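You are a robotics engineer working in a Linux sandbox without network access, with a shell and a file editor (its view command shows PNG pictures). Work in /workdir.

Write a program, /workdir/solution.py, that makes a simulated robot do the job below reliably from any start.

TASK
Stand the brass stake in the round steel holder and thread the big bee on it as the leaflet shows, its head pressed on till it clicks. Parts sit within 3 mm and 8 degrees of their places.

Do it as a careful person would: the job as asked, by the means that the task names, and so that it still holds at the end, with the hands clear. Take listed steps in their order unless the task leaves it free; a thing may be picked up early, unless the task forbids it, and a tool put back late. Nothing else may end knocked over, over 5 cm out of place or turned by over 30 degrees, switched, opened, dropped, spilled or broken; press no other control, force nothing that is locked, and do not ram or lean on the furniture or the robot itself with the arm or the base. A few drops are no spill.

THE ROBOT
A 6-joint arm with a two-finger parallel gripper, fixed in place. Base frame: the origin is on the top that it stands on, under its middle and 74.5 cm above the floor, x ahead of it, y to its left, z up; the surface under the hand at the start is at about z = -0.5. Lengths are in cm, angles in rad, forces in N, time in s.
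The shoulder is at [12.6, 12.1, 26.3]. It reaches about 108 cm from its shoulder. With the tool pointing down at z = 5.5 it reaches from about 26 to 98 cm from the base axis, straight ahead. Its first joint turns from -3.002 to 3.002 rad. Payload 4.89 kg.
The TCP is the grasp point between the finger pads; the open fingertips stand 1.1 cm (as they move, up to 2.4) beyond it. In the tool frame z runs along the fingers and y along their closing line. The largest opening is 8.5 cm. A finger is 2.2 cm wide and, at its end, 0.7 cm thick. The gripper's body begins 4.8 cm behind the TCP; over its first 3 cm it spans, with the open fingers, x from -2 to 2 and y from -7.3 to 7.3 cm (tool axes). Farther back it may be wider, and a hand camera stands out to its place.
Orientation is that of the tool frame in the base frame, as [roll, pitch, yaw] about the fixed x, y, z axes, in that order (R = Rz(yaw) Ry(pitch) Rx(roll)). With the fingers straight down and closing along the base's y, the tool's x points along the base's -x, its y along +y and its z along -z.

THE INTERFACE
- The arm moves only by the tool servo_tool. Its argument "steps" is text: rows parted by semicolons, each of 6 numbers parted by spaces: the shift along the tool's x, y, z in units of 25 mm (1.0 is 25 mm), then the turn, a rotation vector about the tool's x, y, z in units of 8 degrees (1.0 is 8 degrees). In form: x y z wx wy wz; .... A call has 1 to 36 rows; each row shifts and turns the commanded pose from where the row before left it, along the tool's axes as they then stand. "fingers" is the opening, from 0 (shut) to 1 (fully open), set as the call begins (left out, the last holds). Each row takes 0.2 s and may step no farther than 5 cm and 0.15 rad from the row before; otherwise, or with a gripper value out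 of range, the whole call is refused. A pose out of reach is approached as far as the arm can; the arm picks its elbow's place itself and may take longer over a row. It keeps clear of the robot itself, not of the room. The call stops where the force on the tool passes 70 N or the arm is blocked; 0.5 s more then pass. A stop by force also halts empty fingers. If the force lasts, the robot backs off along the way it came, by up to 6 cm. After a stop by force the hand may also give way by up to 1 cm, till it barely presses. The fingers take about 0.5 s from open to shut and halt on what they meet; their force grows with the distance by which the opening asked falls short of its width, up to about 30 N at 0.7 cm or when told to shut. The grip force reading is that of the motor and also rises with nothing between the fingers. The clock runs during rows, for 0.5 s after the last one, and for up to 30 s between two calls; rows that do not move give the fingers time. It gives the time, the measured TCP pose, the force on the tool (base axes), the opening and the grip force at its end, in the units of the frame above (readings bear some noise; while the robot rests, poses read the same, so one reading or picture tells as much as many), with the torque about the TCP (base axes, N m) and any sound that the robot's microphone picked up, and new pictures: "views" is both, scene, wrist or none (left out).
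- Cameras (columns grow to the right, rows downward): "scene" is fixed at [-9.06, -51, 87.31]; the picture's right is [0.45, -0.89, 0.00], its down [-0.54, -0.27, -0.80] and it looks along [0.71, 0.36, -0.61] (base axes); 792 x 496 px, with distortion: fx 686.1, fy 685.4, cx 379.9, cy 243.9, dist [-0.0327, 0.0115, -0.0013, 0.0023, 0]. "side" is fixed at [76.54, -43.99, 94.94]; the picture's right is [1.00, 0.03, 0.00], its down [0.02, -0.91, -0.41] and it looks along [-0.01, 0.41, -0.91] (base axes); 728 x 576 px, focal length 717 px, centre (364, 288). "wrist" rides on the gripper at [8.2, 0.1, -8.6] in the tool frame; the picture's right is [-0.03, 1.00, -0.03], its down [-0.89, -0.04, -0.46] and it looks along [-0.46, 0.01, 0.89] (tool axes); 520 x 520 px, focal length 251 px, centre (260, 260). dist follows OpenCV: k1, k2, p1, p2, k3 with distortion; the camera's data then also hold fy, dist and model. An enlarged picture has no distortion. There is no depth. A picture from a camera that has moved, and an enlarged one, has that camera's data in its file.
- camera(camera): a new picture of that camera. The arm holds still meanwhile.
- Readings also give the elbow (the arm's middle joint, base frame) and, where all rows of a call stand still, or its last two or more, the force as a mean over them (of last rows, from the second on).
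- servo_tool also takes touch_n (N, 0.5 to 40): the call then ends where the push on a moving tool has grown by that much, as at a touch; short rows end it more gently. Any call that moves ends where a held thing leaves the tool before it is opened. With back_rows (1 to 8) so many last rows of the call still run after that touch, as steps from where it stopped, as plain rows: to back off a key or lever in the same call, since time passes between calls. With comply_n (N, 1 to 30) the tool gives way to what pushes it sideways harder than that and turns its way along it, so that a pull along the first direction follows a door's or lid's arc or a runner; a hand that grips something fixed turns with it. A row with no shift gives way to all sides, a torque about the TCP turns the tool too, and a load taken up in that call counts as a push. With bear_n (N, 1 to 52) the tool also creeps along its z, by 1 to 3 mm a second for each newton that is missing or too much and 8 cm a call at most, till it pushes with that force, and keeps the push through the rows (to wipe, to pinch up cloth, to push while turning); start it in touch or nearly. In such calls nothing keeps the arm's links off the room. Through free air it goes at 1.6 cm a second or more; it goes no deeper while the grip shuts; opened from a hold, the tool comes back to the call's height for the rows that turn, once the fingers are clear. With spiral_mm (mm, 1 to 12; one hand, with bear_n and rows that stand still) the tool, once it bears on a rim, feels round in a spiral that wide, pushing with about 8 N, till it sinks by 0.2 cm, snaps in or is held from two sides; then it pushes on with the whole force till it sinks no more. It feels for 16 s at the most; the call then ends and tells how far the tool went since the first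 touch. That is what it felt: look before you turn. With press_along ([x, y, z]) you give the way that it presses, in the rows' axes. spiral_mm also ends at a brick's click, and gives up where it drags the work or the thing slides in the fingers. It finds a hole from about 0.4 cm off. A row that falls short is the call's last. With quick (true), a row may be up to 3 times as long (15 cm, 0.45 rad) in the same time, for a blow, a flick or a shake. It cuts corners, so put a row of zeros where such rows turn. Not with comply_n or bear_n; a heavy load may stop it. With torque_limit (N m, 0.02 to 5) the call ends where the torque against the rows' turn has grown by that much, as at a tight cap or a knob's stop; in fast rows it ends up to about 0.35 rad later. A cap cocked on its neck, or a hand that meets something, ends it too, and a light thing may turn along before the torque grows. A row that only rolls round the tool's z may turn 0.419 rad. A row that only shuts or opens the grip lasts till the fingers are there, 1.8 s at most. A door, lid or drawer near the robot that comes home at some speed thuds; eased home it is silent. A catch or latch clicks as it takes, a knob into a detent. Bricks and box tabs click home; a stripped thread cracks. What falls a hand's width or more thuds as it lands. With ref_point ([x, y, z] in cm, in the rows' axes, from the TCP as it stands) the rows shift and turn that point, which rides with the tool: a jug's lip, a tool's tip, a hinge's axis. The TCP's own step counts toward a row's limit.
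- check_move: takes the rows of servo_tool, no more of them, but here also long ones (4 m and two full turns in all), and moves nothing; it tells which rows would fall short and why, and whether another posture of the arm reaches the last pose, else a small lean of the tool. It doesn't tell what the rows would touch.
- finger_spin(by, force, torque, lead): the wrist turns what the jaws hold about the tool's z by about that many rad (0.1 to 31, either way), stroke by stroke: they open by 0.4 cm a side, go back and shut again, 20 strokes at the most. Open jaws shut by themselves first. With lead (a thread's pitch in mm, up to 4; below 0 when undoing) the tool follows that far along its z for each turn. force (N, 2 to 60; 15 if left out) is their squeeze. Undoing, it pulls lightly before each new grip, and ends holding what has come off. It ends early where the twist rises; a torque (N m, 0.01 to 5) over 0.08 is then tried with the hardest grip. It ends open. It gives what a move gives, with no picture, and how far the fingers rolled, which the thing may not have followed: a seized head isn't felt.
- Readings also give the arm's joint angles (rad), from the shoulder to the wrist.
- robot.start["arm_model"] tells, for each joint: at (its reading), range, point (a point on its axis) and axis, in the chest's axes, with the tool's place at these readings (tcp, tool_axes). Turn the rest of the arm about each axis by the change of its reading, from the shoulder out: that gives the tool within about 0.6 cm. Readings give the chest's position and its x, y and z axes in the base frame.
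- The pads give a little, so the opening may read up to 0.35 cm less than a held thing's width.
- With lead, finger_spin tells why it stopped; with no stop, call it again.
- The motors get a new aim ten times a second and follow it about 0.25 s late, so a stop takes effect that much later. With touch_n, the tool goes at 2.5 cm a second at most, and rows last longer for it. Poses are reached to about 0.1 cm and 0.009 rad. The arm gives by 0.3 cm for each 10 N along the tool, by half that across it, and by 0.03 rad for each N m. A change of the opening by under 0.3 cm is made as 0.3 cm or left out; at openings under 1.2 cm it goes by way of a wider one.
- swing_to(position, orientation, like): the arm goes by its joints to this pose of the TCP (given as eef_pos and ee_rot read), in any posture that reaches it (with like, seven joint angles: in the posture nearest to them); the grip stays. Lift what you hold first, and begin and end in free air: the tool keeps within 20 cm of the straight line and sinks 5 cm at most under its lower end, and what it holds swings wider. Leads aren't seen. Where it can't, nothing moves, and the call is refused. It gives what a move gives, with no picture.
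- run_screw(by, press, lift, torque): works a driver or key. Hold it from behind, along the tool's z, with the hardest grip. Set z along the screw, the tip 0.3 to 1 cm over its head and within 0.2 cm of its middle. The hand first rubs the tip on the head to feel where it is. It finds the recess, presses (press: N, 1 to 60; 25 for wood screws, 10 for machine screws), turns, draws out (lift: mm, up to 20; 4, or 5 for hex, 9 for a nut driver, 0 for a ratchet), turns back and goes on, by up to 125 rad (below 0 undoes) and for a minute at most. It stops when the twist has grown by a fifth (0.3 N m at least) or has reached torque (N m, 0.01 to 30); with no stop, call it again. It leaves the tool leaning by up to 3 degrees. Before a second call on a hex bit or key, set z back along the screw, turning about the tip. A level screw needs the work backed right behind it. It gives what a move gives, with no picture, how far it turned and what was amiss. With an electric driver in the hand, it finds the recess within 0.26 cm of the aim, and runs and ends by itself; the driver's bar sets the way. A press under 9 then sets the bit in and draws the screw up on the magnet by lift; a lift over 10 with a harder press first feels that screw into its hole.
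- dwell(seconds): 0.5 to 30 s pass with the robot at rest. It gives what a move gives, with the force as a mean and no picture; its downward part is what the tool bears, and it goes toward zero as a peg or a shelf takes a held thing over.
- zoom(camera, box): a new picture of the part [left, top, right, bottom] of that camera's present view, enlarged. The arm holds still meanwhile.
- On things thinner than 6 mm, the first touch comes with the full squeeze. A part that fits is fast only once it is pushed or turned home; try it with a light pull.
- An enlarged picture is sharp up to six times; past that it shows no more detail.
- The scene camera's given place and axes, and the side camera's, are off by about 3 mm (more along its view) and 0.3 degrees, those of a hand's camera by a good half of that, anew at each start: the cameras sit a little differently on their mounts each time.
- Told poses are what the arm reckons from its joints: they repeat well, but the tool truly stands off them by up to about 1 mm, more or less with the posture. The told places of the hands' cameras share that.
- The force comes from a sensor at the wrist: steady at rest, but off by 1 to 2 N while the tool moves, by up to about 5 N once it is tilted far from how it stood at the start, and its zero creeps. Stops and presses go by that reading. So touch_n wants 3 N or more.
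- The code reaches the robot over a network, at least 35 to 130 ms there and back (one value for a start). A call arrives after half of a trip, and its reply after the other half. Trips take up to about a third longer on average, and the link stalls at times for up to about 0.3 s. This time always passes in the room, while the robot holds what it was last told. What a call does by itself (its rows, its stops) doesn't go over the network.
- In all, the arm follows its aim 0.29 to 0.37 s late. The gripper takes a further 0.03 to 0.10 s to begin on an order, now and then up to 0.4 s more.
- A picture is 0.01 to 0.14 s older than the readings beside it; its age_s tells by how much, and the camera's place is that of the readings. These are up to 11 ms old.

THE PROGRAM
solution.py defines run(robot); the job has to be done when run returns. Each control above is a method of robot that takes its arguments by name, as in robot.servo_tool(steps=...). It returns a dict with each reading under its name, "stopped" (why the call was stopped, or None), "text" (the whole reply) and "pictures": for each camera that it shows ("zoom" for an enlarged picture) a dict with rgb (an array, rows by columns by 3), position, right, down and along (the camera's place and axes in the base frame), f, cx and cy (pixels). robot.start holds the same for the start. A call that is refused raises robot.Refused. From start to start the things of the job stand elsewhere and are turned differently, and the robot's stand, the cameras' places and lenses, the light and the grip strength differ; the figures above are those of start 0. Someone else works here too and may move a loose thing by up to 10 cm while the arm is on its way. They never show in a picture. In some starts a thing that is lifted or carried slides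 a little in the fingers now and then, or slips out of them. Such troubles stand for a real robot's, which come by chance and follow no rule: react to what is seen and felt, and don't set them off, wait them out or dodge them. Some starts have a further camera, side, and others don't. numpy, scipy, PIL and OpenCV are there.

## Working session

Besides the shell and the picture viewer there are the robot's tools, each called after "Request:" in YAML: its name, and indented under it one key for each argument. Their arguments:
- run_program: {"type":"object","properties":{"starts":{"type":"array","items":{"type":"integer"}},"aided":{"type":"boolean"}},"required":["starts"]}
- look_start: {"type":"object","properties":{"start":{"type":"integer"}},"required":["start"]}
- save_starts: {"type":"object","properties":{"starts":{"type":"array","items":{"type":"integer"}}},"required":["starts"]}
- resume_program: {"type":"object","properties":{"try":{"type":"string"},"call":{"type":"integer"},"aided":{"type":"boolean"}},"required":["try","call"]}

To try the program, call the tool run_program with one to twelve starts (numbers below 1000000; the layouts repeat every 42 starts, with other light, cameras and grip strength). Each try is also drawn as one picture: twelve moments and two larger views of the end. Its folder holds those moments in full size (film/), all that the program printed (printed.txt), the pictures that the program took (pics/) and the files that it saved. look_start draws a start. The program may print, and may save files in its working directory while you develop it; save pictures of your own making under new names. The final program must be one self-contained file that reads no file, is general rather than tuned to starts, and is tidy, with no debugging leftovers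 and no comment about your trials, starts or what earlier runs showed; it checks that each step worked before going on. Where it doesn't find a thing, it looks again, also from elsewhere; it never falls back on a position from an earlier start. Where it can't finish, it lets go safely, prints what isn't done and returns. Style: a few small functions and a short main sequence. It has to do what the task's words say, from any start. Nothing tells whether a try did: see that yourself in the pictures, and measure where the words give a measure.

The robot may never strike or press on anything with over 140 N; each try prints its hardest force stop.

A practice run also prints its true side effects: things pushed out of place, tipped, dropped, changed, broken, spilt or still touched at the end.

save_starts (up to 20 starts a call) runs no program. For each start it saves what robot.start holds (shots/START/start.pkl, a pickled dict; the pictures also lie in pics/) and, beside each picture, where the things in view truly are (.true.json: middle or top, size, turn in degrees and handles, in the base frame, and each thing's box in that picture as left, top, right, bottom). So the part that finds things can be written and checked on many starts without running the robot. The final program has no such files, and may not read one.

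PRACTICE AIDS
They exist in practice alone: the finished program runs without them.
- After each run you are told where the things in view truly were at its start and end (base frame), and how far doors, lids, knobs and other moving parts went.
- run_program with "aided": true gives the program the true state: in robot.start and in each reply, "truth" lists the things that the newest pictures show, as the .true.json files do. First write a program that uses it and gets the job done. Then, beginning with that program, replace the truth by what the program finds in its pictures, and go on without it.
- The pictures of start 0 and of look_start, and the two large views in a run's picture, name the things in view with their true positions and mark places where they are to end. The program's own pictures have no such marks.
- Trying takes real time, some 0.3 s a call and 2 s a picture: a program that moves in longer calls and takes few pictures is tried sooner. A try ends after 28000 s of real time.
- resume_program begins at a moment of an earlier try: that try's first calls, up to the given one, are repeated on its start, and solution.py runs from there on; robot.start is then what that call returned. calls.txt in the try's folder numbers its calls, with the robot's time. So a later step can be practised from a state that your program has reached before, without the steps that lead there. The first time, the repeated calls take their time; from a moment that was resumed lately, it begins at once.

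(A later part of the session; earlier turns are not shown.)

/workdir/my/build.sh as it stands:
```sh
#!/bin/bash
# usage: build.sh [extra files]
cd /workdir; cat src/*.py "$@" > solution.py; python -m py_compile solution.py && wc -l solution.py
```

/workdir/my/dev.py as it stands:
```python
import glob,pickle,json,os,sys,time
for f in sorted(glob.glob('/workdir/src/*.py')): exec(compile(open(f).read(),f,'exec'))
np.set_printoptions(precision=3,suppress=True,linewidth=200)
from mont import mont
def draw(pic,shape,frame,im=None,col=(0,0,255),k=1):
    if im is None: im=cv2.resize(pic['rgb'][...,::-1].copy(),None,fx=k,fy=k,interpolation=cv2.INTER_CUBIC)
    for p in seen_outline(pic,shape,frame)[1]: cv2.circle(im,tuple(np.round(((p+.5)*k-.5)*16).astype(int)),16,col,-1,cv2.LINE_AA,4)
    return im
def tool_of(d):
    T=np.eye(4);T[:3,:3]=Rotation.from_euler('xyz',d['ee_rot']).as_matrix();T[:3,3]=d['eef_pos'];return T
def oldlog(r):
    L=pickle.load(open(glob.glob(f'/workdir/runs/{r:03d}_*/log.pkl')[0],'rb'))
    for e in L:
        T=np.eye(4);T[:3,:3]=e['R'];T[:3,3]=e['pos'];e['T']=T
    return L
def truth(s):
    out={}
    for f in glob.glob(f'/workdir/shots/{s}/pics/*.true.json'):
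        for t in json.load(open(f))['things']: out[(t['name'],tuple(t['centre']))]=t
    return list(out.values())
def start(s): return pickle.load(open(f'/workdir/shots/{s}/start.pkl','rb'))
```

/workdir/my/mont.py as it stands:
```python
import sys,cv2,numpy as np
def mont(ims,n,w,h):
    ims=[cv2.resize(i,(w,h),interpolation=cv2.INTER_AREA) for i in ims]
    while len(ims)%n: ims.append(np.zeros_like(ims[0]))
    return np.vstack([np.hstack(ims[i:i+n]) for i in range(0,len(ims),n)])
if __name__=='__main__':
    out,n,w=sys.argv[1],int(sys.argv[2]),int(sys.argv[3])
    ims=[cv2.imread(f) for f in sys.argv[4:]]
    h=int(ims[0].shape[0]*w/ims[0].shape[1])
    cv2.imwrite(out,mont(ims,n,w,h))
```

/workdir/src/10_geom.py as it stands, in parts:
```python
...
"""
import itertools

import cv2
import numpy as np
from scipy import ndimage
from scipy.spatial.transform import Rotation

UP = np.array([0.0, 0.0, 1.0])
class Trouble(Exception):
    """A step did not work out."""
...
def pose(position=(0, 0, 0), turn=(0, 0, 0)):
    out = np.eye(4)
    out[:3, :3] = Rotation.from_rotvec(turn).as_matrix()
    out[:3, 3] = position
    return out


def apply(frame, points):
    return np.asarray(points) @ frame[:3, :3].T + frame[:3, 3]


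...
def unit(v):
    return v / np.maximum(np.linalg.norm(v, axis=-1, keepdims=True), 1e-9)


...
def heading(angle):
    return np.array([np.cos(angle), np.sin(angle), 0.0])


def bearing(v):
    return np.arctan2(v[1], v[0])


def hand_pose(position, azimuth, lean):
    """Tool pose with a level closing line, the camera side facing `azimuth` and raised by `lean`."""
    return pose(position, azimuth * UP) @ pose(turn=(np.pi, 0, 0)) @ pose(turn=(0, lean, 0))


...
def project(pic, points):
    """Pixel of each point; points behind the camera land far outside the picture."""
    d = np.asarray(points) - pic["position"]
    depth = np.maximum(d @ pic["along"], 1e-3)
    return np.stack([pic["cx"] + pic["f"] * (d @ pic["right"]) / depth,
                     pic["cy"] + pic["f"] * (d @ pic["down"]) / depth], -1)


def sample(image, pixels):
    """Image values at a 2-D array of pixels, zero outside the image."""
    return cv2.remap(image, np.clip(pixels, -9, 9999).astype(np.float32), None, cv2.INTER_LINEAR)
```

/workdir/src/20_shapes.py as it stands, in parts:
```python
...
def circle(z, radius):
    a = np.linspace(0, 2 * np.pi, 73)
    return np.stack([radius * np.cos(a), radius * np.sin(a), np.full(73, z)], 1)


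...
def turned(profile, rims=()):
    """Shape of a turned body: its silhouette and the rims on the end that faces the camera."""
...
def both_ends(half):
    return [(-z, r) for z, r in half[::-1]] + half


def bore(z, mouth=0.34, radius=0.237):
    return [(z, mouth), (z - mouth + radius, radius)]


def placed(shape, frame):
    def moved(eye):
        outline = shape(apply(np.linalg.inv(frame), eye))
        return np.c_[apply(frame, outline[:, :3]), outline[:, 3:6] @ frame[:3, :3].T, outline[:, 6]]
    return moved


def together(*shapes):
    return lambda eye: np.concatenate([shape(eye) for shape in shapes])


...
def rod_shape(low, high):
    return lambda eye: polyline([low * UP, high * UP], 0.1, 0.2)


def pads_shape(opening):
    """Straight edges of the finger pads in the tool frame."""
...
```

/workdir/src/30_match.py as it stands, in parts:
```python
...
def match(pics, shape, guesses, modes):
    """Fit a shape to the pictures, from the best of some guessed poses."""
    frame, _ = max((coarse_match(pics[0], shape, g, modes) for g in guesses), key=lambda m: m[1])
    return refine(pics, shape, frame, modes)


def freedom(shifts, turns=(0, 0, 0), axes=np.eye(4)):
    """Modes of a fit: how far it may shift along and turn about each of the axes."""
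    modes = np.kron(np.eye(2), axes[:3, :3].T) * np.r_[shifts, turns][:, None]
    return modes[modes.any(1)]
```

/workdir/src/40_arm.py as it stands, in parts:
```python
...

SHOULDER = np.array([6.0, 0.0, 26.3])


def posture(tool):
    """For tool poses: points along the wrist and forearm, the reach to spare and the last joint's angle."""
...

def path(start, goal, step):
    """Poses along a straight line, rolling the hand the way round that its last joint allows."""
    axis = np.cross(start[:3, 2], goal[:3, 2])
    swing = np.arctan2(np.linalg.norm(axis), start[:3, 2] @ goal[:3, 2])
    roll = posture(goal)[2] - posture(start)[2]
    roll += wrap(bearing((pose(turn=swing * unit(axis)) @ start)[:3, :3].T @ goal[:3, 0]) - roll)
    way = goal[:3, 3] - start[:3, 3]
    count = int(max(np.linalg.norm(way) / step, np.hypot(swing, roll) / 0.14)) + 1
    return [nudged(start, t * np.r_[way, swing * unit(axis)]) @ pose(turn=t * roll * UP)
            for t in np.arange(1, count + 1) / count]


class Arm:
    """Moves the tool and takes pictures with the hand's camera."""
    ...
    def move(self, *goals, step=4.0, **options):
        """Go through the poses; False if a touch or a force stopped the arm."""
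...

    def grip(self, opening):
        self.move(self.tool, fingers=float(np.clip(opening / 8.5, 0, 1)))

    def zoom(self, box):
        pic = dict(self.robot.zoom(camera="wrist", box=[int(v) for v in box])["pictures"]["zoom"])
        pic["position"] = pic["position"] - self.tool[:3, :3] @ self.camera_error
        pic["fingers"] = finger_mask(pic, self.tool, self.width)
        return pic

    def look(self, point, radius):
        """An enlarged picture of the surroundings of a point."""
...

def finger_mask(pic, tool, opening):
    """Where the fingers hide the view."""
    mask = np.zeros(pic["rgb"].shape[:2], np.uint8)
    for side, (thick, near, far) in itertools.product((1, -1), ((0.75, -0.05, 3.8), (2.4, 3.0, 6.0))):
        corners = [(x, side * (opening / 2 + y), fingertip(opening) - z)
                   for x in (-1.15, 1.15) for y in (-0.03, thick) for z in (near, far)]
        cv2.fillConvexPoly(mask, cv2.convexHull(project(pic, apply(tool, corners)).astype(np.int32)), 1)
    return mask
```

```bash
cd /workdir && python - <<'E'
import re
p='src/10_geom.py';s=open(p).read()
s=s.replace("import itertools\n","import itertools\nfrom dataclasses import dataclass\n").replace("from scipy.spatial.transform","from scipy.spatial.distance import cdist\nfrom scipy.spatial.transform")
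open(p,'w').write(s)
p='src/40_arm.py';s=open(p).read()
s=s.replace('''SHOULDER = np.array([6.0, 0.0, 26.3])
''','''SHOULDER = np.array([6.0, 0.0, 26.3])
TRAVEL_HEIGHT = 31.0
''')
s=s.replace('''def path(start''','''def within_reach(tool, spare):
    """Tool poses drawn in toward the shoulder until this much reach is left."""
    tool = tool.copy()
    lack = np.maximum(spare - posture(tool)[1], 0)[..., None]
    tool[..., :2, 3] -= 1.1 * lack * unit(tool[..., :2, 3] - SHOULDER[:2])
    return tool


def way_up(tool):
    """Poses from above a tool pose to the travelling height."""
    rise = np.zeros_like(tool)
    rise[..., 2, 3] = np.maximum(TRAVEL_HEIGHT - tool[..., 2, 3], 0)
    return [within_reach(tool + share * rise, 0.3 + 2 * share ** 2) for share in (0.15, 0.4, 0.7, 1)]


def path(start''')
s=s.replace('''    def grip(self''','''    def go(self, *goals, **options):
        if not self.move(*goals, **options):
            raise Trouble(self.reply["stopped"])

    def travel(self, goal, **options):
        self.go(*way_up(self.tool))
        self.go(*way_up(goal)[::-1], within_reach(goal, 0.3), **options)

    def grip(self''')
a=s.index('    def zoom(self');b=s.index('def finger_mask')
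s=s[:a]+'''    def look(self, points, margin):
        """A picture enlarged to show the points and a margin round them."""
        points = apply(self.view_tool @ np.linalg.inv(self.tool), np.atleast_2d(points))
        pixels, size = project(self.view, points), len(self.view["rgb"])
        pad = margin * self.view["f"] / abs((points - self.view["position"]) @ self.view["along"])[:, None]
        low, high = (pixels - pad).min(0), (pixels + pad).max(0)
        half = int(np.clip((high - low).max() / 2, size / 12 + 1, size / 2))
        centre = np.clip((low + high) / 2, half, size - half).astype(int)
        pic = self.robot.zoom(camera="wrist", box=np.r_[centre - half, centre + half].tolist())["pictures"]["zoom"]
        pic = dict(pic, position=pic["position"] - self.tool[:3, :3] @ self.camera_error)
        return dict(pic, fingers=finger_mask(pic, self.tool, self.width))

    def calibrate(self):
        """Find how the camera sits on its bracket from where it sees the open fingers."""
        self.grip(8.5)
        pics = [self.look(apply(self.tool, (0, y, -0.4)), 2.8) for y in (4.6, -4.6)]
        pics = [dict(pic, fingers=0 * pic["fingers"]) for pic in pics]
        guesses = [self.tool @ pose(d * np.array([-0.68, 0, 0.73])) for d in np.arange(-0.8, 0.9, 0.2)]
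        modes = freedom((0.8, 0.8, 0.5), axes=self.tool @ pose(turn=(0, -0.75, 0)))
        seen, quality = max((match(pics, pads_shape(8.5), [g], modes) for g in guesses), key=lambda m: m[1])
        if quality > 0.5:
            self.camera_error = self.camera_error + (np.linalg.inv(self.tool) @ seen)[:3, 3]
        return quality > 0.5


'''+s[b:]
open(p,'w').write(s)
E
cat > src/25_kinds.py <<'E'
# ---------------------------------------------------------------- the things of the job

@dataclass(eq=False)
class Kind:
    name: str
    colour: str
    radius: float
    half: float  # from its origin down to its underside
    shape: object
    balls: list  # (x, y, z, radius) that enclose it


def round_kind(name, colour, half, profile, rims):
    radius = max(r for _, r in profile)
    return Kind(name, colour, radius, half, turned(profile, rims), [(0, 0, 0, np.hypot(radius, 0.8 * half))])


FLAT = 0.55, both_ends([(0.4, 1.8), (0.503, 1.755)]), both_ends([(0.503, 1.755)] + bore(0.55))
YELLOW = round_kind("yellow flat bead", "yellow", *FLAT)
BLACK = round_kind("black flat bead", "black", *FLAT)
BARREL = round_kind("barrel bead", "yellow", 0.8, both_ends([(0.405, 1.45), (0.682, 1.333)]),
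                    both_ends([(0.682, 1.333)] + bore(0.8)))
TAIL = round_kind("tail bead", "black", 1.0, [(-1, 0.815), (-0.51, 1.24), (-0.11, 1.47), (0.19, 1.566), (0.9, 1.6),
                                              (1, 1.5)], [(1, 1.5), (-1, 0.815), (-1, 0.34)] + bore(1))
NUT = round_kind("thumb nut", "yellow", 0.7, both_ends([(0.7, 1.4)]), [(0.7, 0.45)])
REST = round_kind("stake rest", "yellow", 1.5, both_ends([(1.5, 2.8)]), [(1.5, 2.8)])
HOLDER = round_kind("holder", "grey", 1.7, [(-1.7, 3.8), (1.55, 3.8), (1.7, 3.65)], [(1.7, 3.65), (1.7, 0.43)])
WINGS = Kind("wings", "grey", 0.7, 0.53, wings_shape,
             [(0, 0, 0, 0.9), (2, 0.5, 0, 1.1), (-2, 0.5, 0, 1.1), (3.9, 1, 0.3, 1.6), (-3.9, 1, 0.3, 1.6)])
HEAD = Kind("head", "black", 1.2, 1.03, head_shape, [(0, 0, 0, 1.3), (0.8, 0, 1.9, 0.5), (-0.8, 0, 1.9, 0.5)])
TIP, COLLAR_TOP, HOLE_FLOOR = 16.0, 7.0, 0.6  # above the stake's foot; the holes' floor above the table
collar_shape = placed(turned(both_ends([(0.54, 0.6), (0.58, 0.56)]), [(0.58, 0.56)]), pose(6.4 * UP))
tip_shape = placed(point_shape, pose(TIP * UP))
STAKE = Kind("stake", "yellow", 0.2, 0.0,
             together(rod_shape(0.3, 4.6), collar_shape, rod_shape(7.2, 15.4), tip_shape,
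                      placed(point_shape, pose(turn=(np.pi, 0, 0)))),
             [(0, 0, z, 0.9) for z in np.arange(0.5, TIP, 1.5)])


E
cat > src/50_bench.py <<'E'
# ---------------------------------------------------------------- the table

CELL, MAP_REACH = 0.25, 135.0
MAP = np.moveaxis(np.mgrid[-MAP_REACH:MAP_REACH:CELL, -MAP_REACH:MAP_REACH:CELL, 0:1], 0, -1)[:, :, 0]


def tones(pic):
    """Per pixel, on a log scale: how green, how warm and how bright it is."""
    logs = np.log(cv2.GaussianBlur(pic["rgb"].astype(np.float32), (0, 0), 1.0) + 8)
    return logs @ np.float32([[-0.5, 1, 1 / 3], [1, 0, 1 / 3], [-0.5, -1, 1 / 3]])


def table_tone(tone):
    likely = tone[tone[..., 0] > abs(tone[..., 1]) / 2 + 0.02]
    if len(likely) < 500:
        raise Trouble("the table is not in view")
    return np.median(likely[likely[:, 0] > 0.6 * np.percentile(likely[:, 0], 90)], axis=0)


def ground_masks(pic):
    """Where a picture shows the green table top, and where the wooden floor."""
    tone = tones(pic)
    green, warm, _ = table_tone(tone)
    table = (tone[..., 0] > 0.55 * green) & (abs(tone[..., 1] - warm) < 0.27)
    floor = cv2.morphologyEx(np.uint8(tone[..., 1] > warm + 0.4), cv2.MORPH_OPEN, np.ones((45, 45)))
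    return np.uint8(table), floor


def table_bearing(table):
    """The direction in which the table stretches away from the arm."""
    out = MAP[table > 0] - SHOULDER * [1, 1, 0]
    out = out[abs(np.linalg.norm(out, axis=1) - 70) < 18]
    return bearing(np.median(unit(out), axis=0))


def islands(table):
    """Middles and radii of the patches that the table surrounds, largest first."""
    solid = cv2.morphologyEx(1 - table, cv2.MORPH_CLOSE, np.ones((3, 3)))
    depth = cv2.GaussianBlur(CELL * cv2.distanceTransform(solid, cv2.DIST_L2, 5), (0, 0), 1)
    peaks = (depth == cv2.dilate(depth, np.ones((9, 9)))) & (depth > 0.45) & (depth < 5)
    found = sorted(zip(MAP[peaks], depth[peaks]), key=lambda p: -p[1])
    return [(spot, size) for spot, size in found if map_value(table, spot + circle(0, 1.3 * size + 0.8)).mean() > 0.55]


def map_value(layer, points):
    cells = np.moveaxis(points[..., :2] + MAP_REACH, -1, 0) / CELL
    return ndimage.map_coordinates(layer, cells, order=0, mode="nearest")


E
cat > my/t5.py <<'E'
from dev import *
o=[]
for s in sorted(map(int,os.listdir('../shots'))):
    d=start(s);p=d['pictures']['scene'];t=sample(ground_masks(p)[0],project(p,MAP-.5*UP));b=table_bearing(t)
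    P=np.array([t['centre'] for t in truth(s) if any(k in t['name'] for k in('bead','bee head','large wings','steel holder','brass stake'))])-SHOULDER
    lat=P@heading(b+np.pi/2);o.append((s,lat.min(),lat.max()))
print(' '.join('%d:%.0f..%.0f'%v for v in o))
E
cd my && time python t5.py
```

```text
0:-10..15 1:-11..13 2:-9..17 3:-12..16 4:-12..10 5:-17..6 6:-11..12 7:-14..14 8:-10..16 9:-7..14 10:-11..13 11:-11..15 12:-14..14 13:-12..14 14:-13..13 15:-9..17 16:-10..16 17:-11..15 18:-15..15 19:-2..17 20:-7..14 21:-7..14 22:-13..14 23:-10..20 24:-10..12 25:-9..18 26:-10..16 27:-17..17 28:-12..12 29:-11..12 30:-10..16 31:-10..13 32:-17..14 33:-15..14 34:-11..14 35:-12..13 36:-10..13 37:-10..15 38:-14..11 39:-8..16 40:-10..15 41:-11..11 42:-11..14 43:-11..13 44:-12..14 45:-13..16 46:-11..10 47:-10..14 84:-13..13 85:-11..13 1000:-10..16 1001:-12..12 50000:-8..12 50001:-14..7
real	0m2.735s
user	0m2.209s
sys	0m0.668s
```

```bash
cd /workdir && cat > my/rec.py <<'E'


import pickle, traceback, io, contextlib
np.set_printoptions(precision=2,suppress=True,linewidth=200)
class Recorder:
    def __init__(s,robot):
        s.r=robot; s.Refused=robot.Refused; s.log=[]; s.start=s.keep('start',{},robot.start)
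    def keep(s,name,kw,reply):
        slim={k:v for k,v in reply.items() if k!='pictures'}
        slim['pictures']={c:{k:v for k,v in p.items() if k!='rgb'} for c,p in (reply.get('pictures') or {}).items()}
        s.log.append((name,kw,slim)); s.truth=reply.get('truth')
        return {k:v for k,v in reply.items() if k!='truth'}
    def __getattr__(s,name):
        return lambda **kw: s.keep(name,kw,getattr(s.r,name)(**kw))
plain_run=run
def run(robot):
    rec=Recorder(robot)
    try: plain_run(rec)
    finally: pickle.dump(rec.log,open('rec.pkl','wb'))
E
cat > my/x1.py <<'E'
def run(robot):
    arm=Arm(robot); p=robot.start['pictures']['scene']
    b=table_bearing(sample(ground_masks(p)[0],project(p,MAP-.5*UP))); done=[]
    for reach in (50,68,86):
        arm.travel(hand_pose(SHOULDER*[1,1,0]+reach*heading(b)+TRAVEL_HEIGHT*UP,b+np.pi,-.15))
        if reach<70: ok=arm.calibrate(); print(ok,arm.camera_error,end=' ')
        pic=arm.look(arm.tool[:3,3],99)
        t=sample(ground_masks(pic)[0],project(pic,MAP+.5*UP))
        for spot,size in islands(t):
            r=np.linalg.norm((spot-SHOULDER)[:2])
            if 44<r<reach+(12 if reach<80 else 28) and all(np.linalg.norm(spot-d)>1.6 for d in done):
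                done.append(spot); arm.look(spot+.5*UP,9)
    print(len(done))
E
my/build.sh my/x1.py my/rec.py
```

```text
517 solution.py
```

Request:
run_program:
  starts: [2,5,7,10,12,14,23,35]
  aided: true

```text
start 2: the program ran to its end; ended at 21 s after 37 calls; force stops 0; side effects: none; picture: runs/013_start2/film.png
truly, at the start (base frame, cm): round steel holder middle [-1.9, -71.7, 1.3], turned 120.0 degrees; brass stake middle [8.1, -85.7, 8.2], turned -58.0 degrees; tapered tail bead middle [-2.3, -91.6, 0.6], turned 94.0 degrees; flat bead middle [23.4, -88.5, 0.2], turned -43.0 degrees; flat bead middle [15.8, -73.0, 0.2], turned -172.0 degrees; flat bead middle [22.6, -65.4, 0.2], turned -166.0 degrees; pair of large wings middle [12.8, -77.9, 0.3], turned 0.0 degrees; barrel bead middle [2.5, -89.2, 0.4], turned -55.0 degrees; bee head middle [10.7, -70.2, 0.8], turned -107.0 degrees; thumb nut middle [1.1, -60.7, 0.3], turned 6.0 degrees; thumb nut middle [13.0, -63.6, 0.3], turned -13.0 degrees; guide plate middle [-2.9, -46.3, 0.3], turned -88.0 degrees; cutter die middle [9.0, -45.8, 2.1], turned -86.0 degrees; can strip middle [18.1, -45.5, 0.9], turned -88.0 degrees; wooden stake rest middle [8.0, -85.9, 1.1], turned -55.0 degrees; strip rest middle [18.1, -45.5, 0.2], turned -88.0 degrees
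truly, at the end (base frame, cm): round steel holder middle [-1.9, -71.7, 1.3], turned 120.0 degrees; brass stake middle [8.1, -85.7, 8.2], turned -58.0 degrees; tapered tail bead middle [-2.3, -91.6, 0.6], turned 94.0 degrees; flat bead middle [23.4, -88.5, 0.2], turned -43.0 degrees; flat bead middle [15.8, -73.0, 0.2], turned -172.0 degrees; flat bead middle [22.6, -65.4, 0.2], turned -166.0 degrees; pair of large wings middle [12.8, -77.9, 0.3], turned 0.0 degrees; barrel bead middle [2.5, -89.2, 0.4], turned -55.0 degrees; bee head middle [10.7, -70.2, 0.8], turned -107.0 degrees; wooden stake rest middle [8.0, -85.9, 1.1], turned -55.0 degrees; bee leaflet middle [37.2, -83.6, 12.9], turned -89.0 degrees; thumb nut middle [13.0, -63.6, 0.3], turned -13.0 degrees; thumb nut middle [1.1, -60.7, 0.3], turned 6.0 degrees
True [-0.05  0.19 -0.16] True [-0.08  0.18 -0.16] 21

start 5: the program ran to its end; ended at 22 s after 38 calls; force stops 0; side effects: none; picture: runs/013_start5/film.png
truly, at the start (base frame, cm): round steel holder middle [88.9, 12.3, 1.0], turned -91.0 degrees; brass stake middle [101.6, 3.8, 7.9], turned 4.0 degrees; tapered tail bead middle [78.0, 9.5, 0.3], turned 78.0 degrees; flat bead middle [94.7, -10.4, -0.2], turned 35.0 degrees; flat bead middle [80.7, -7.5, -0.2], turned -64.0 degrees; flat bead middle [108.8, 2.4, -0.2], turned 160.0 degrees; pair of large wings middle [87.4, 2.3, -0.1], turned -12.0 degrees; barrel bead middle [87.4, -9.9, 0.1], turned -6.0 degrees; bee head middle [107.5, 13.9, 0.5], turned 46.0 degrees; cutter leaflet middle [49.9, 32.9, 12.5], turned -5.0 degrees; can strip middle [54.5, 15.6, 0.5], turned -16.0 degrees; strip rest middle [54.5, 15.6, -0.1], turned -16.0 degrees; round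 punch middle [39.0, 17.3, 2.3], turned -5.0 degrees; round punch middle [38.7, 12.7, 2.3], turned -5.0 degrees; round punch middle [38.3, 8.2, 2.3], turned -5.0 degrees; cutter die middle [57.3, 4.7, 1.8], turned -7.0 degrees
truly, at the end (base frame, cm): round steel holder middle [88.9, 12.3, 1.0], turned -91.0 degrees; brass stake middle [101.6, 3.8, 7.9], turned 4.0 degrees; tapered tail bead middle [78.0, 9.5, 0.3], turned 78.0 degrees; flat bead middle [94.7, -10.4, -0.2], turned 35.0 degrees; flat bead middle [80.7, -7.5, -0.2], turned -64.0 degrees; flat bead middle [108.8, 2.4, -0.2], turned 160.0 degrees; pair of large wings middle [87.4, 2.3, -0.1], turned -12.0 degrees; barrel bead middle [87.4, -9.9, 0.1], turned -6.0 degrees; bee head middle [107.5, 13.9, 0.5], turned 46.0 degrees; wooden stake rest middle [101.6, 4.0, 0.8], turned -43.0 degrees; bee leaflet middle [102.7, 28.9, 12.5], turned -5.0 degrees; thumb nut middle [73.0, 2.0, 0.0], turned 58.0 degrees; thumb nut middle [71.5, 9.6, 0.0], turned 68.0 degrees
True [-0.12 -0.02 -0.02] True [-0.1  -0.   -0.06] 22

start 7: the program ran to its end; ended at 21 s after 34 calls; force stops 0; side effects: none; picture: runs/013_start7/film.png
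truly, at the start (base frame, cm): round steel holder middle [104.2, 21.1, 1.3], turned -140.0 degrees; brass stake middle [87.0, 18.4, 8.2], turned -5.0 degrees; tapered tail bead middle [68.7, 16.7, 0.6], turned -82.0 degrees; flat bead middle [95.6, 3.0, 0.1], turned 17.0 degrees; flat bead middle [86.6, 24.8, 0.1], turned 125.0 degrees; flat bead middle [79.3, 14.1, 0.1], turned 67.0 degrees; pair of large wings middle [78.7, 5.8, 0.2], turned -69.0 degrees; barrel bead middle [84.8, 2.1, 0.4], turned -132.0 degrees; bee head middle [70.3, 26.5, 0.8], turned 25.0 degrees; thumb nut middle [66.0, 9.1, 0.3], turned 40.0 degrees; cutter die middle [46.7, 12.7, 2.1], turned 5.0 degrees; guide plate middle [48.3, 3.6, 0.3], turned 2.0 degrees; can strip middle [47.1, 21.0, 0.8], turned 3.0 degrees; thumb nut middle [66.1, 22.4, 0.3], turned 74.0 degrees; strip rest middle [47.1, 21.0, 0.2], turned 3.0 degrees; round punch middle [30.5, 8.0, 2.6], turned 5.0 degrees
truly, at the end (base frame, cm): round steel holder middle [104.2, 21.1, 1.3], turned -140.0 degrees; brass stake middle [87.0, 18.4, 8.2], turned -5.0 degrees; tapered tail bead middle [68.7, 16.7, 0.6], turned -82.0 degrees; flat bead middle [95.6, 3.0, 0.1], turned 17.0 degrees; flat bead middle [86.6, 24.8, 0.1], turned 125.0 degrees; flat bead middle [79.3, 14.1, 0.1], turned 67.0 degrees; pair of large wings middle [78.7, 5.8, 0.2], turned -69.0 degrees; barrel bead middle [84.8, 2.1, 0.4], turned -132.0 degrees; bee head middle [70.3, 26.5, 0.8], turned 25.0 degrees; wooden stake rest middle [87.1, 18.3, 1.1], turned -5.0 degrees; bee leaflet middle [85.2, 42.9, 12.8], turned 6.0 degrees; thumb nut middle [66.1, 22.4, 0.3], turned 74.0 degrees; thumb nut middle [66.0, 9.1, 0.3], turned 40.0 degrees
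True [-0.21 -0.11  0.01] True [-0.24 -0.08  0.  ] 18

start 10: the program ran to its end; ended at 19 s after 30 calls; force stops 0; side effects: none; picture: runs/013_start10/film.png
truly, at the start (base frame, cm): round steel holder middle [67.0, 3.4, 1.4], turned 62.0 degrees; brass stake middle [82.0, -3.1, 8.3], turned -7.0 degrees; tapered tail bead middle [62.6, -8.2, 0.7], turned -79.0 degrees; flat bead middle [70.9, -12.1, 0.2], turned -36.0 degrees; flat bead middle [55.4, 3.9, 0.2], turned 99.0 degrees; flat bead middle [69.9, -17.9, 0.2], turned -100.0 degrees; pair of large wings middle [82.2, -19.4, 0.3], turned -101.0 degrees; barrel bead middle [60.9, -20.0, 0.5], turned 17.0 degrees; bee head middle [76.0, 1.6, 0.9], turned -120.0 degrees; cutter leaflet middle [38.3, 25.9, 12.9], turned -12.0 degrees; bee leaflet middle [81.4, 16.5, 12.9], turned -10.0 degrees; can strip middle [41.7, 8.0, 0.9], turned -12.0 degrees; strip rest middle [41.7, 8.0, 0.3], turned -12.0 degrees
truly, at the end (base frame, cm): round steel holder middle [67.0, 3.4, 1.4], turned 62.0 degrees; brass stake middle [82.0, -3.1, 8.3], turned -7.0 degrees; tapered tail bead middle [62.6, -8.2, 0.7], turned -79.0 degrees; flat bead middle [70.9, -12.1, 0.2], turned -36.0 degrees; flat bead middle [55.4, 3.9, 0.2], turned 99.0 degrees; flat bead middle [69.9, -17.9, 0.2], turned -100.0 degrees; pair of large wings middle [82.2, -19.4, 0.3], turned -101.0 degrees; barrel bead middle [60.9, -20.0, 0.5], turned 17.0 degrees; bee head middle [76.0, 1.6, 0.9], turned -120.0 degrees; wooden stake rest middle [82.2, -3.2, 1.2], turned -29.0 degrees; bee leaflet middle [81.4, 16.5, 12.9], turned -10.0 degrees
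True [-0.12  0.   -0.05] True [-0.08  0.03 -0.12] 14

start 12: the program ran to its end; ended at 21 s after 32 calls; force stops 0; side effects: none; picture: runs/013_start12/film.png
truly, at the start (base frame, cm): round steel holder middle [81.2, -12.3, 1.7], turned 163.0 degrees; brass stake middle [89.2, -17.6, 8.6], turned -66.0 degrees; tapered tail bead middle [64.0, 5.3, 1.0], turned 35.0 degrees; flat bead middle [82.6, -26.1, 0.5], turned -71.0 degrees; flat bead middle [87.6, -2.7, 0.5], turned -123.0 degrees; flat bead middle [67.3, -4.3, 0.5], turned 26.0 degrees; pair of large wings middle [103.2, -16.3, 0.6], turned -112.0 degrees; barrel bead middle [97.7, -6.8, 0.8], turned 57.0 degrees; bee head middle [77.6, 2.9, 1.7], turned -25.0 degrees; cutter leaflet middle [45.0, 23.6, 13.3], turned -13.0 degrees; round punch middle [32.2, 9.7, 3.0], turned -13.0 degrees; round punch middle [31.2, 5.2, 3.0], turned -13.0 degrees; can strip middle [47.0, 6.7, 1.2], turned -12.0 degrees; strip rest middle [47.0, 6.7, 0.6], turned -12.0 degrees; round punch middle [30.2, 0.7, 3.0], turned -13.0 degrees; round punch middle [29.2, -3.8, 3.0], turned -13.0 degrees
truly, at the end (base frame, cm): round steel holder middle [81.2, -12.3, 1.7], turned 163.0 degrees; brass stake middle [89.2, -17.6, 8.6], turned -66.0 degrees; tapered tail bead middle [64.0, 5.3, 1.0], turned 35.0 degrees; flat bead middle [82.6, -26.1, 0.5], turned -71.0 degrees; flat bead middle [87.6, -2.7, 0.5], turned -123.0 degrees; flat bead middle [67.3, -4.3, 0.5], turned 26.0 degrees; pair of large wings middle [103.2, -16.3, 0.6], turned -112.0 degrees; barrel bead middle [97.7, -6.8, 0.8], turned 57.0 degrees; bee head middle [77.6, 2.9, 1.7], turned -25.0 degrees; wooden stake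 rest middle [89.1, -17.4, 1.5], turned -10.0 degrees; bee leaflet middle [93.5, 14.1, 13.3], turned -13.0 degrees; thumb nut middle [61.6, -15.2, 0.7], turned 72.0 degrees
True [ 0.19  0.13 -0.23] True [ 0.19  0.11 -0.23] 16

start 14: the program ran to its end; ended at 19 s after 37 calls; force stops 0; side effects: none; picture: runs/013_start14/film.png
truly, at the start (base frame, cm): round steel holder middle [86.3, -10.8, 1.0], turned 156.0 degrees; brass stake middle [94.5, -11.6, 7.9], turned -15.0 degrees; tapered tail bead middle [77.8, -8.0, 0.3], turned -145.0 degrees; flat bead middle [67.8, -23.0, -0.2], turned 26.0 degrees; flat bead middle [79.0, 1.5, -0.2], turned -161.0 degrees; flat bead middle [69.1, -11.7, -0.2], turned -88.0 degrees; pair of large wings middle [94.3, -26.9, -0.1], turned 173.0 degrees; barrel bead middle [97.2, -1.9, 0.1], turned -152.0 degrees; bee head middle [109.6, -7.6, 0.5], turned 173.0 degrees; cutter die middle [48.7, -5.8, 1.8], turned -1.0 degrees; guide plate middle [49.8, -17.2, 0.0], turned -15.0 degrees; round punch middle [31.8, -9.4, 2.3], turned -10.0 degrees; round punch middle [32.5, -4.9, 2.3], turned -10.0 degrees; round punch middle [31.0, -14.0, 2.3], turned -10.0 degrees; round punch middle [33.3, -0.4, 2.3], turned -10.0 degrees; can strip middle [52.1, 5.0, 0.5], turned -19.0 degrees
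truly, at the end (base frame, cm): round steel holder middle [86.3, -10.8, 1.0], turned 156.0 degrees; brass stake middle [94.5, -11.6, 7.9], turned -15.0 degrees; tapered tail bead middle [77.8, -8.0, 0.3], turned -145.0 degrees; flat bead middle [67.8, -23.0, -0.2], turned 26.0 degrees; flat bead middle [79.0, 1.5, -0.2], turned -161.0 degrees; flat bead middle [69.1, -11.7, -0.2], turned -88.0 degrees; pair of large wings middle [94.3, -26.9, -0.1], turned 173.0 degrees; barrel bead middle [97.2, -1.9, 0.1], turned -152.0 degrees; bee head middle [109.6, -7.6, 0.5], turned 173.0 degrees; wooden stake rest middle [94.4, -11.8, 0.8], turned -1.0 degrees; bee leaflet middle [96.3, 14.9, 12.5], turned -8.0 degrees; thumb nut middle [64.7, -7.5, 0.0], turned 124.0 degrees; thumb nut middle [63.6, -14.9, 0.0], turned 30.0 degrees
True [ 0.11  0.07 -0.18] True [ 0.08  0.05 -0.21] 21

start 23: the program ran to its end; ended at 21 s after 35 calls; force stops 0; side effects: none; picture: runs/013_start23/film.png
truly, at the start (base frame, cm): round steel holder middle [83.6, -8.4, 0.8], turned 152.0 degrees; brass stake middle [98.9, -8.3, 7.7], turned -67.0 degrees; tapered tail bead middle [99.3, -25.4, 0.1], turned 2.0 degrees; flat bead middle [81.5, -16.4, -0.4], turned -52.0 degrees; flat bead middle [92.3, -10.4, -0.4], turned -71.0 degrees; flat bead middle [77.1, -4.5, -0.4], turned -112.0 degrees; pair of large wings middle [74.3, -23.3, -0.3], turned -73.0 degrees; barrel bead middle [77.8, 6.5, -0.1], turned 18.0 degrees; bee head middle [87.8, -18.7, 0.3], turned -154.0 degrees; cutter leaflet middle [51.4, 21.6, 12.3], turned -13.0 degrees; round punch middle [35.9, 8.2, 2.1], turned -12.0 degrees; round punch middle [34.9, 3.7, 2.1], turned -12.0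 degrees; can strip middle [57.7, 2.9, 0.3], turned -15.0 degrees; round punch middle [33.9, -0.8, 2.1], turned -12.0 degrees; strip rest middle [57.7, 2.9, -0.3], turned -15.0 degrees; cutter die middle [53.1, -5.4, 1.6], turned -16.0 degrees
truly, at the end (base frame, cm): round steel holder middle [83.6, -8.4, 0.8], turned 152.0 degrees; brass stake middle [98.9, -8.3, 7.7], turned -67.0 degrees; tapered tail bead middle [99.3, -25.4, 0.1], turned 2.0 degrees; flat bead middle [81.5, -16.4, -0.4], turned -52.0 degrees; flat bead middle [92.3, -10.4, -0.4], turned -71.0 degrees; flat bead middle [77.1, -4.5, -0.4], turned -112.0 degrees; pair of large wings middle [74.3, -23.3, -0.3], turned -73.0 degrees; barrel bead middle [77.8, 6.5, -0.1], turned 18.0 degrees; bee head middle [87.8, -18.7, 0.3], turned -154.0 degrees; wooden stake rest middle [98.9, -8.0, 0.6], turned -5.0 degrees; bee leaflet middle [105.6, 7.5, 12.3], turned -8.0 degrees; thumb nut middle [68.2, -11.5, -0.2], turned 37.0 degrees; thumb nut middle [70.1, -5.3, -0.2], turned 92.0 degrees
True [-0.11  0.   -0.1 ] True [-0.1  -0.02 -0.16] 19

start 35: the program ran to its end; ended at 21 s after 34 calls; force stops 0; side effects: none; picture: runs/013_start35/film.png
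truly, at the start (base frame, cm): round steel holder middle [18.5, -68.9, 1.7], turned -65.0 degrees; brass stake middle [19.9, -80.6, 8.6], turned 7.0 degrees; tapered tail bead middle [28.4, -87.3, 1.0], turned 171.0 degrees; flat bead middle [9.2, -77.8, 0.5], turned -43.0 degrees; flat bead middle [9.2, -63.5, 0.5], turned -2.0 degrees; flat bead middle [12.4, -91.5, 0.5], turned 161.0 degrees; pair of large wings middle [23.5, -99.0, 0.6], turned -130.0 degrees; barrel bead middle [0.9, -60.4, 0.8], turned -175.0 degrees; bee head middle [5.2, -72.8, 1.1], turned 169.0 degrees; guide plate middle [-2.5, -43.5, 0.7], turned -63.0 degrees; thumb nut middle [12.1, -56.8, 0.7], turned -36.0 degrees; cutter die middle [9.7, -39.4, 2.5], turned -80.0 degrees; thumb nut middle [21.2, -55.3, 0.7], turned -33.0 degrees; round punch middle [-5.5, -25.4, 3.0], turned -80.0 degrees; can strip middle [18.7, -39.4, 1.2], turned -78.0 degrees
truly, at the end (base frame, cm): round steel holder middle [18.5, -68.9, 1.7], turned -65.0 degrees; brass stake middle [19.9, -80.6, 8.6], turned 7.0 degrees; tapered tail bead middle [28.4, -87.3, 1.0], turned 171.0 degrees; flat bead middle [9.2, -77.8, 0.5], turned -43.0 degrees; flat bead middle [9.2, -63.5, 0.5], turned -2.0 degrees; flat bead middle [12.4, -91.5, 0.5], turned 161.0 degrees; pair of large wings middle [23.5, -99.0, 0.6], turned -130.0 degrees; barrel bead middle [0.9, -60.4, 0.8], turned -175.0 degrees; bee head middle [5.2, -72.8, 1.1], turned 169.0 degrees; wooden stake rest middle [19.9, -80.5, 1.5], turned -54.0 degrees; bee leaflet middle [44.0, -72.0, 13.2], turned -80.0 degrees; thumb nut middle [12.1, -56.8, 0.7], turned -36.0 degrees; thumb nut middle [21.2, -55.3, 0.7], turned -33.0 degrees
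True [-0.14 -0.04  0.1 ] True [-0.13 -0.03  0.16] 18
```

```bash
cd /workdir/my && cat >> dev.py <<'E'
def load(run):
    d=glob.glob(f'/workdir/runs/{run}')[0]; L=pickle.load(open(d+'/rec.pkl','rb'))
    for name,kw,r in L:
        for c,p in r['pictures'].items(): p['dir']=d
    Z=sorted(glob.glob(d+'/pics/*_zoom.png'),key=lambda f:int(os.path.basename(f).split('_')[0])); zs=[r['pictures']['zoom'] for n,k,r in L if n=='zoom']
    for p,f in zip(zs,Z[len(Z)-len(zs):]): p['rgb']=cv2.imread(f)[...,::-1].copy(); p['file']=f
    for c,p in L[0][2]['pictures'].items(): p['rgb']=cv2.imread(sorted(glob.glob(d+f'/pics/*_{c}.png'))[0])[...,::-1].copy()
    for n,k,r in L:
        if n=='camera':
            for c,p in r['pictures'].items(): p['rgb']=cv2.imread(sorted(glob.glob(d+f'/pics/*_{c}.png'))[0])[...,::-1].copy()
    return L
class Replay:
    class Refused(Exception): pass
    class End(BaseException): pass
    def __init__(s,run): s.L=load(run); s.i=0; s.start=s.L[0][2]; s.truth=s.start.get('truth')
    def __getattr__(s,name):
        def f(**kw):
            s.i+=1
            if s.i>=len(s.L) or s.L[s.i][0]!=name: raise s.End(f'{s.i} {name}')
            if s.L[s.i][2]['pictures']: s.truth=s.L[s.i][2].get('truth')
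            return s.L[s.i][2]
        return f
E
cat > t5.py <<'E'
from dev import *
ims=[]
for s in (2,5,7,14):
    L=load(f'013_start{s}')
    for n,k,r in L:
        if n=='zoom' and k['box']==[0,0,520,520]:
            p=r['pictures']['zoom'];t,f=ground_masks(p);im=p['rgb'][...,::-1].copy()
            for m,c in((t,(255,0,255)),(f,(255,0,0))): cv2.drawContours(im,cv2.findContours(m,cv2.RETR_LIST,cv2.CHAIN_APPROX_NONE)[0],-1,c,1)
            for spot,size in islands(sample(t,project(p,MAP+.5*UP))): cv2.circle(im,tuple(project(p,spot+.5*UP).astype(int)),3,(0,0,255),-1)
            ims.append(im)
cv2.imwrite('a.png',mont([ims[i] for i in (0,3,6,9,1,4,7,10,2,5,8,11)],4,480,480))
E
python t5.py
```

```text
(no output)
```

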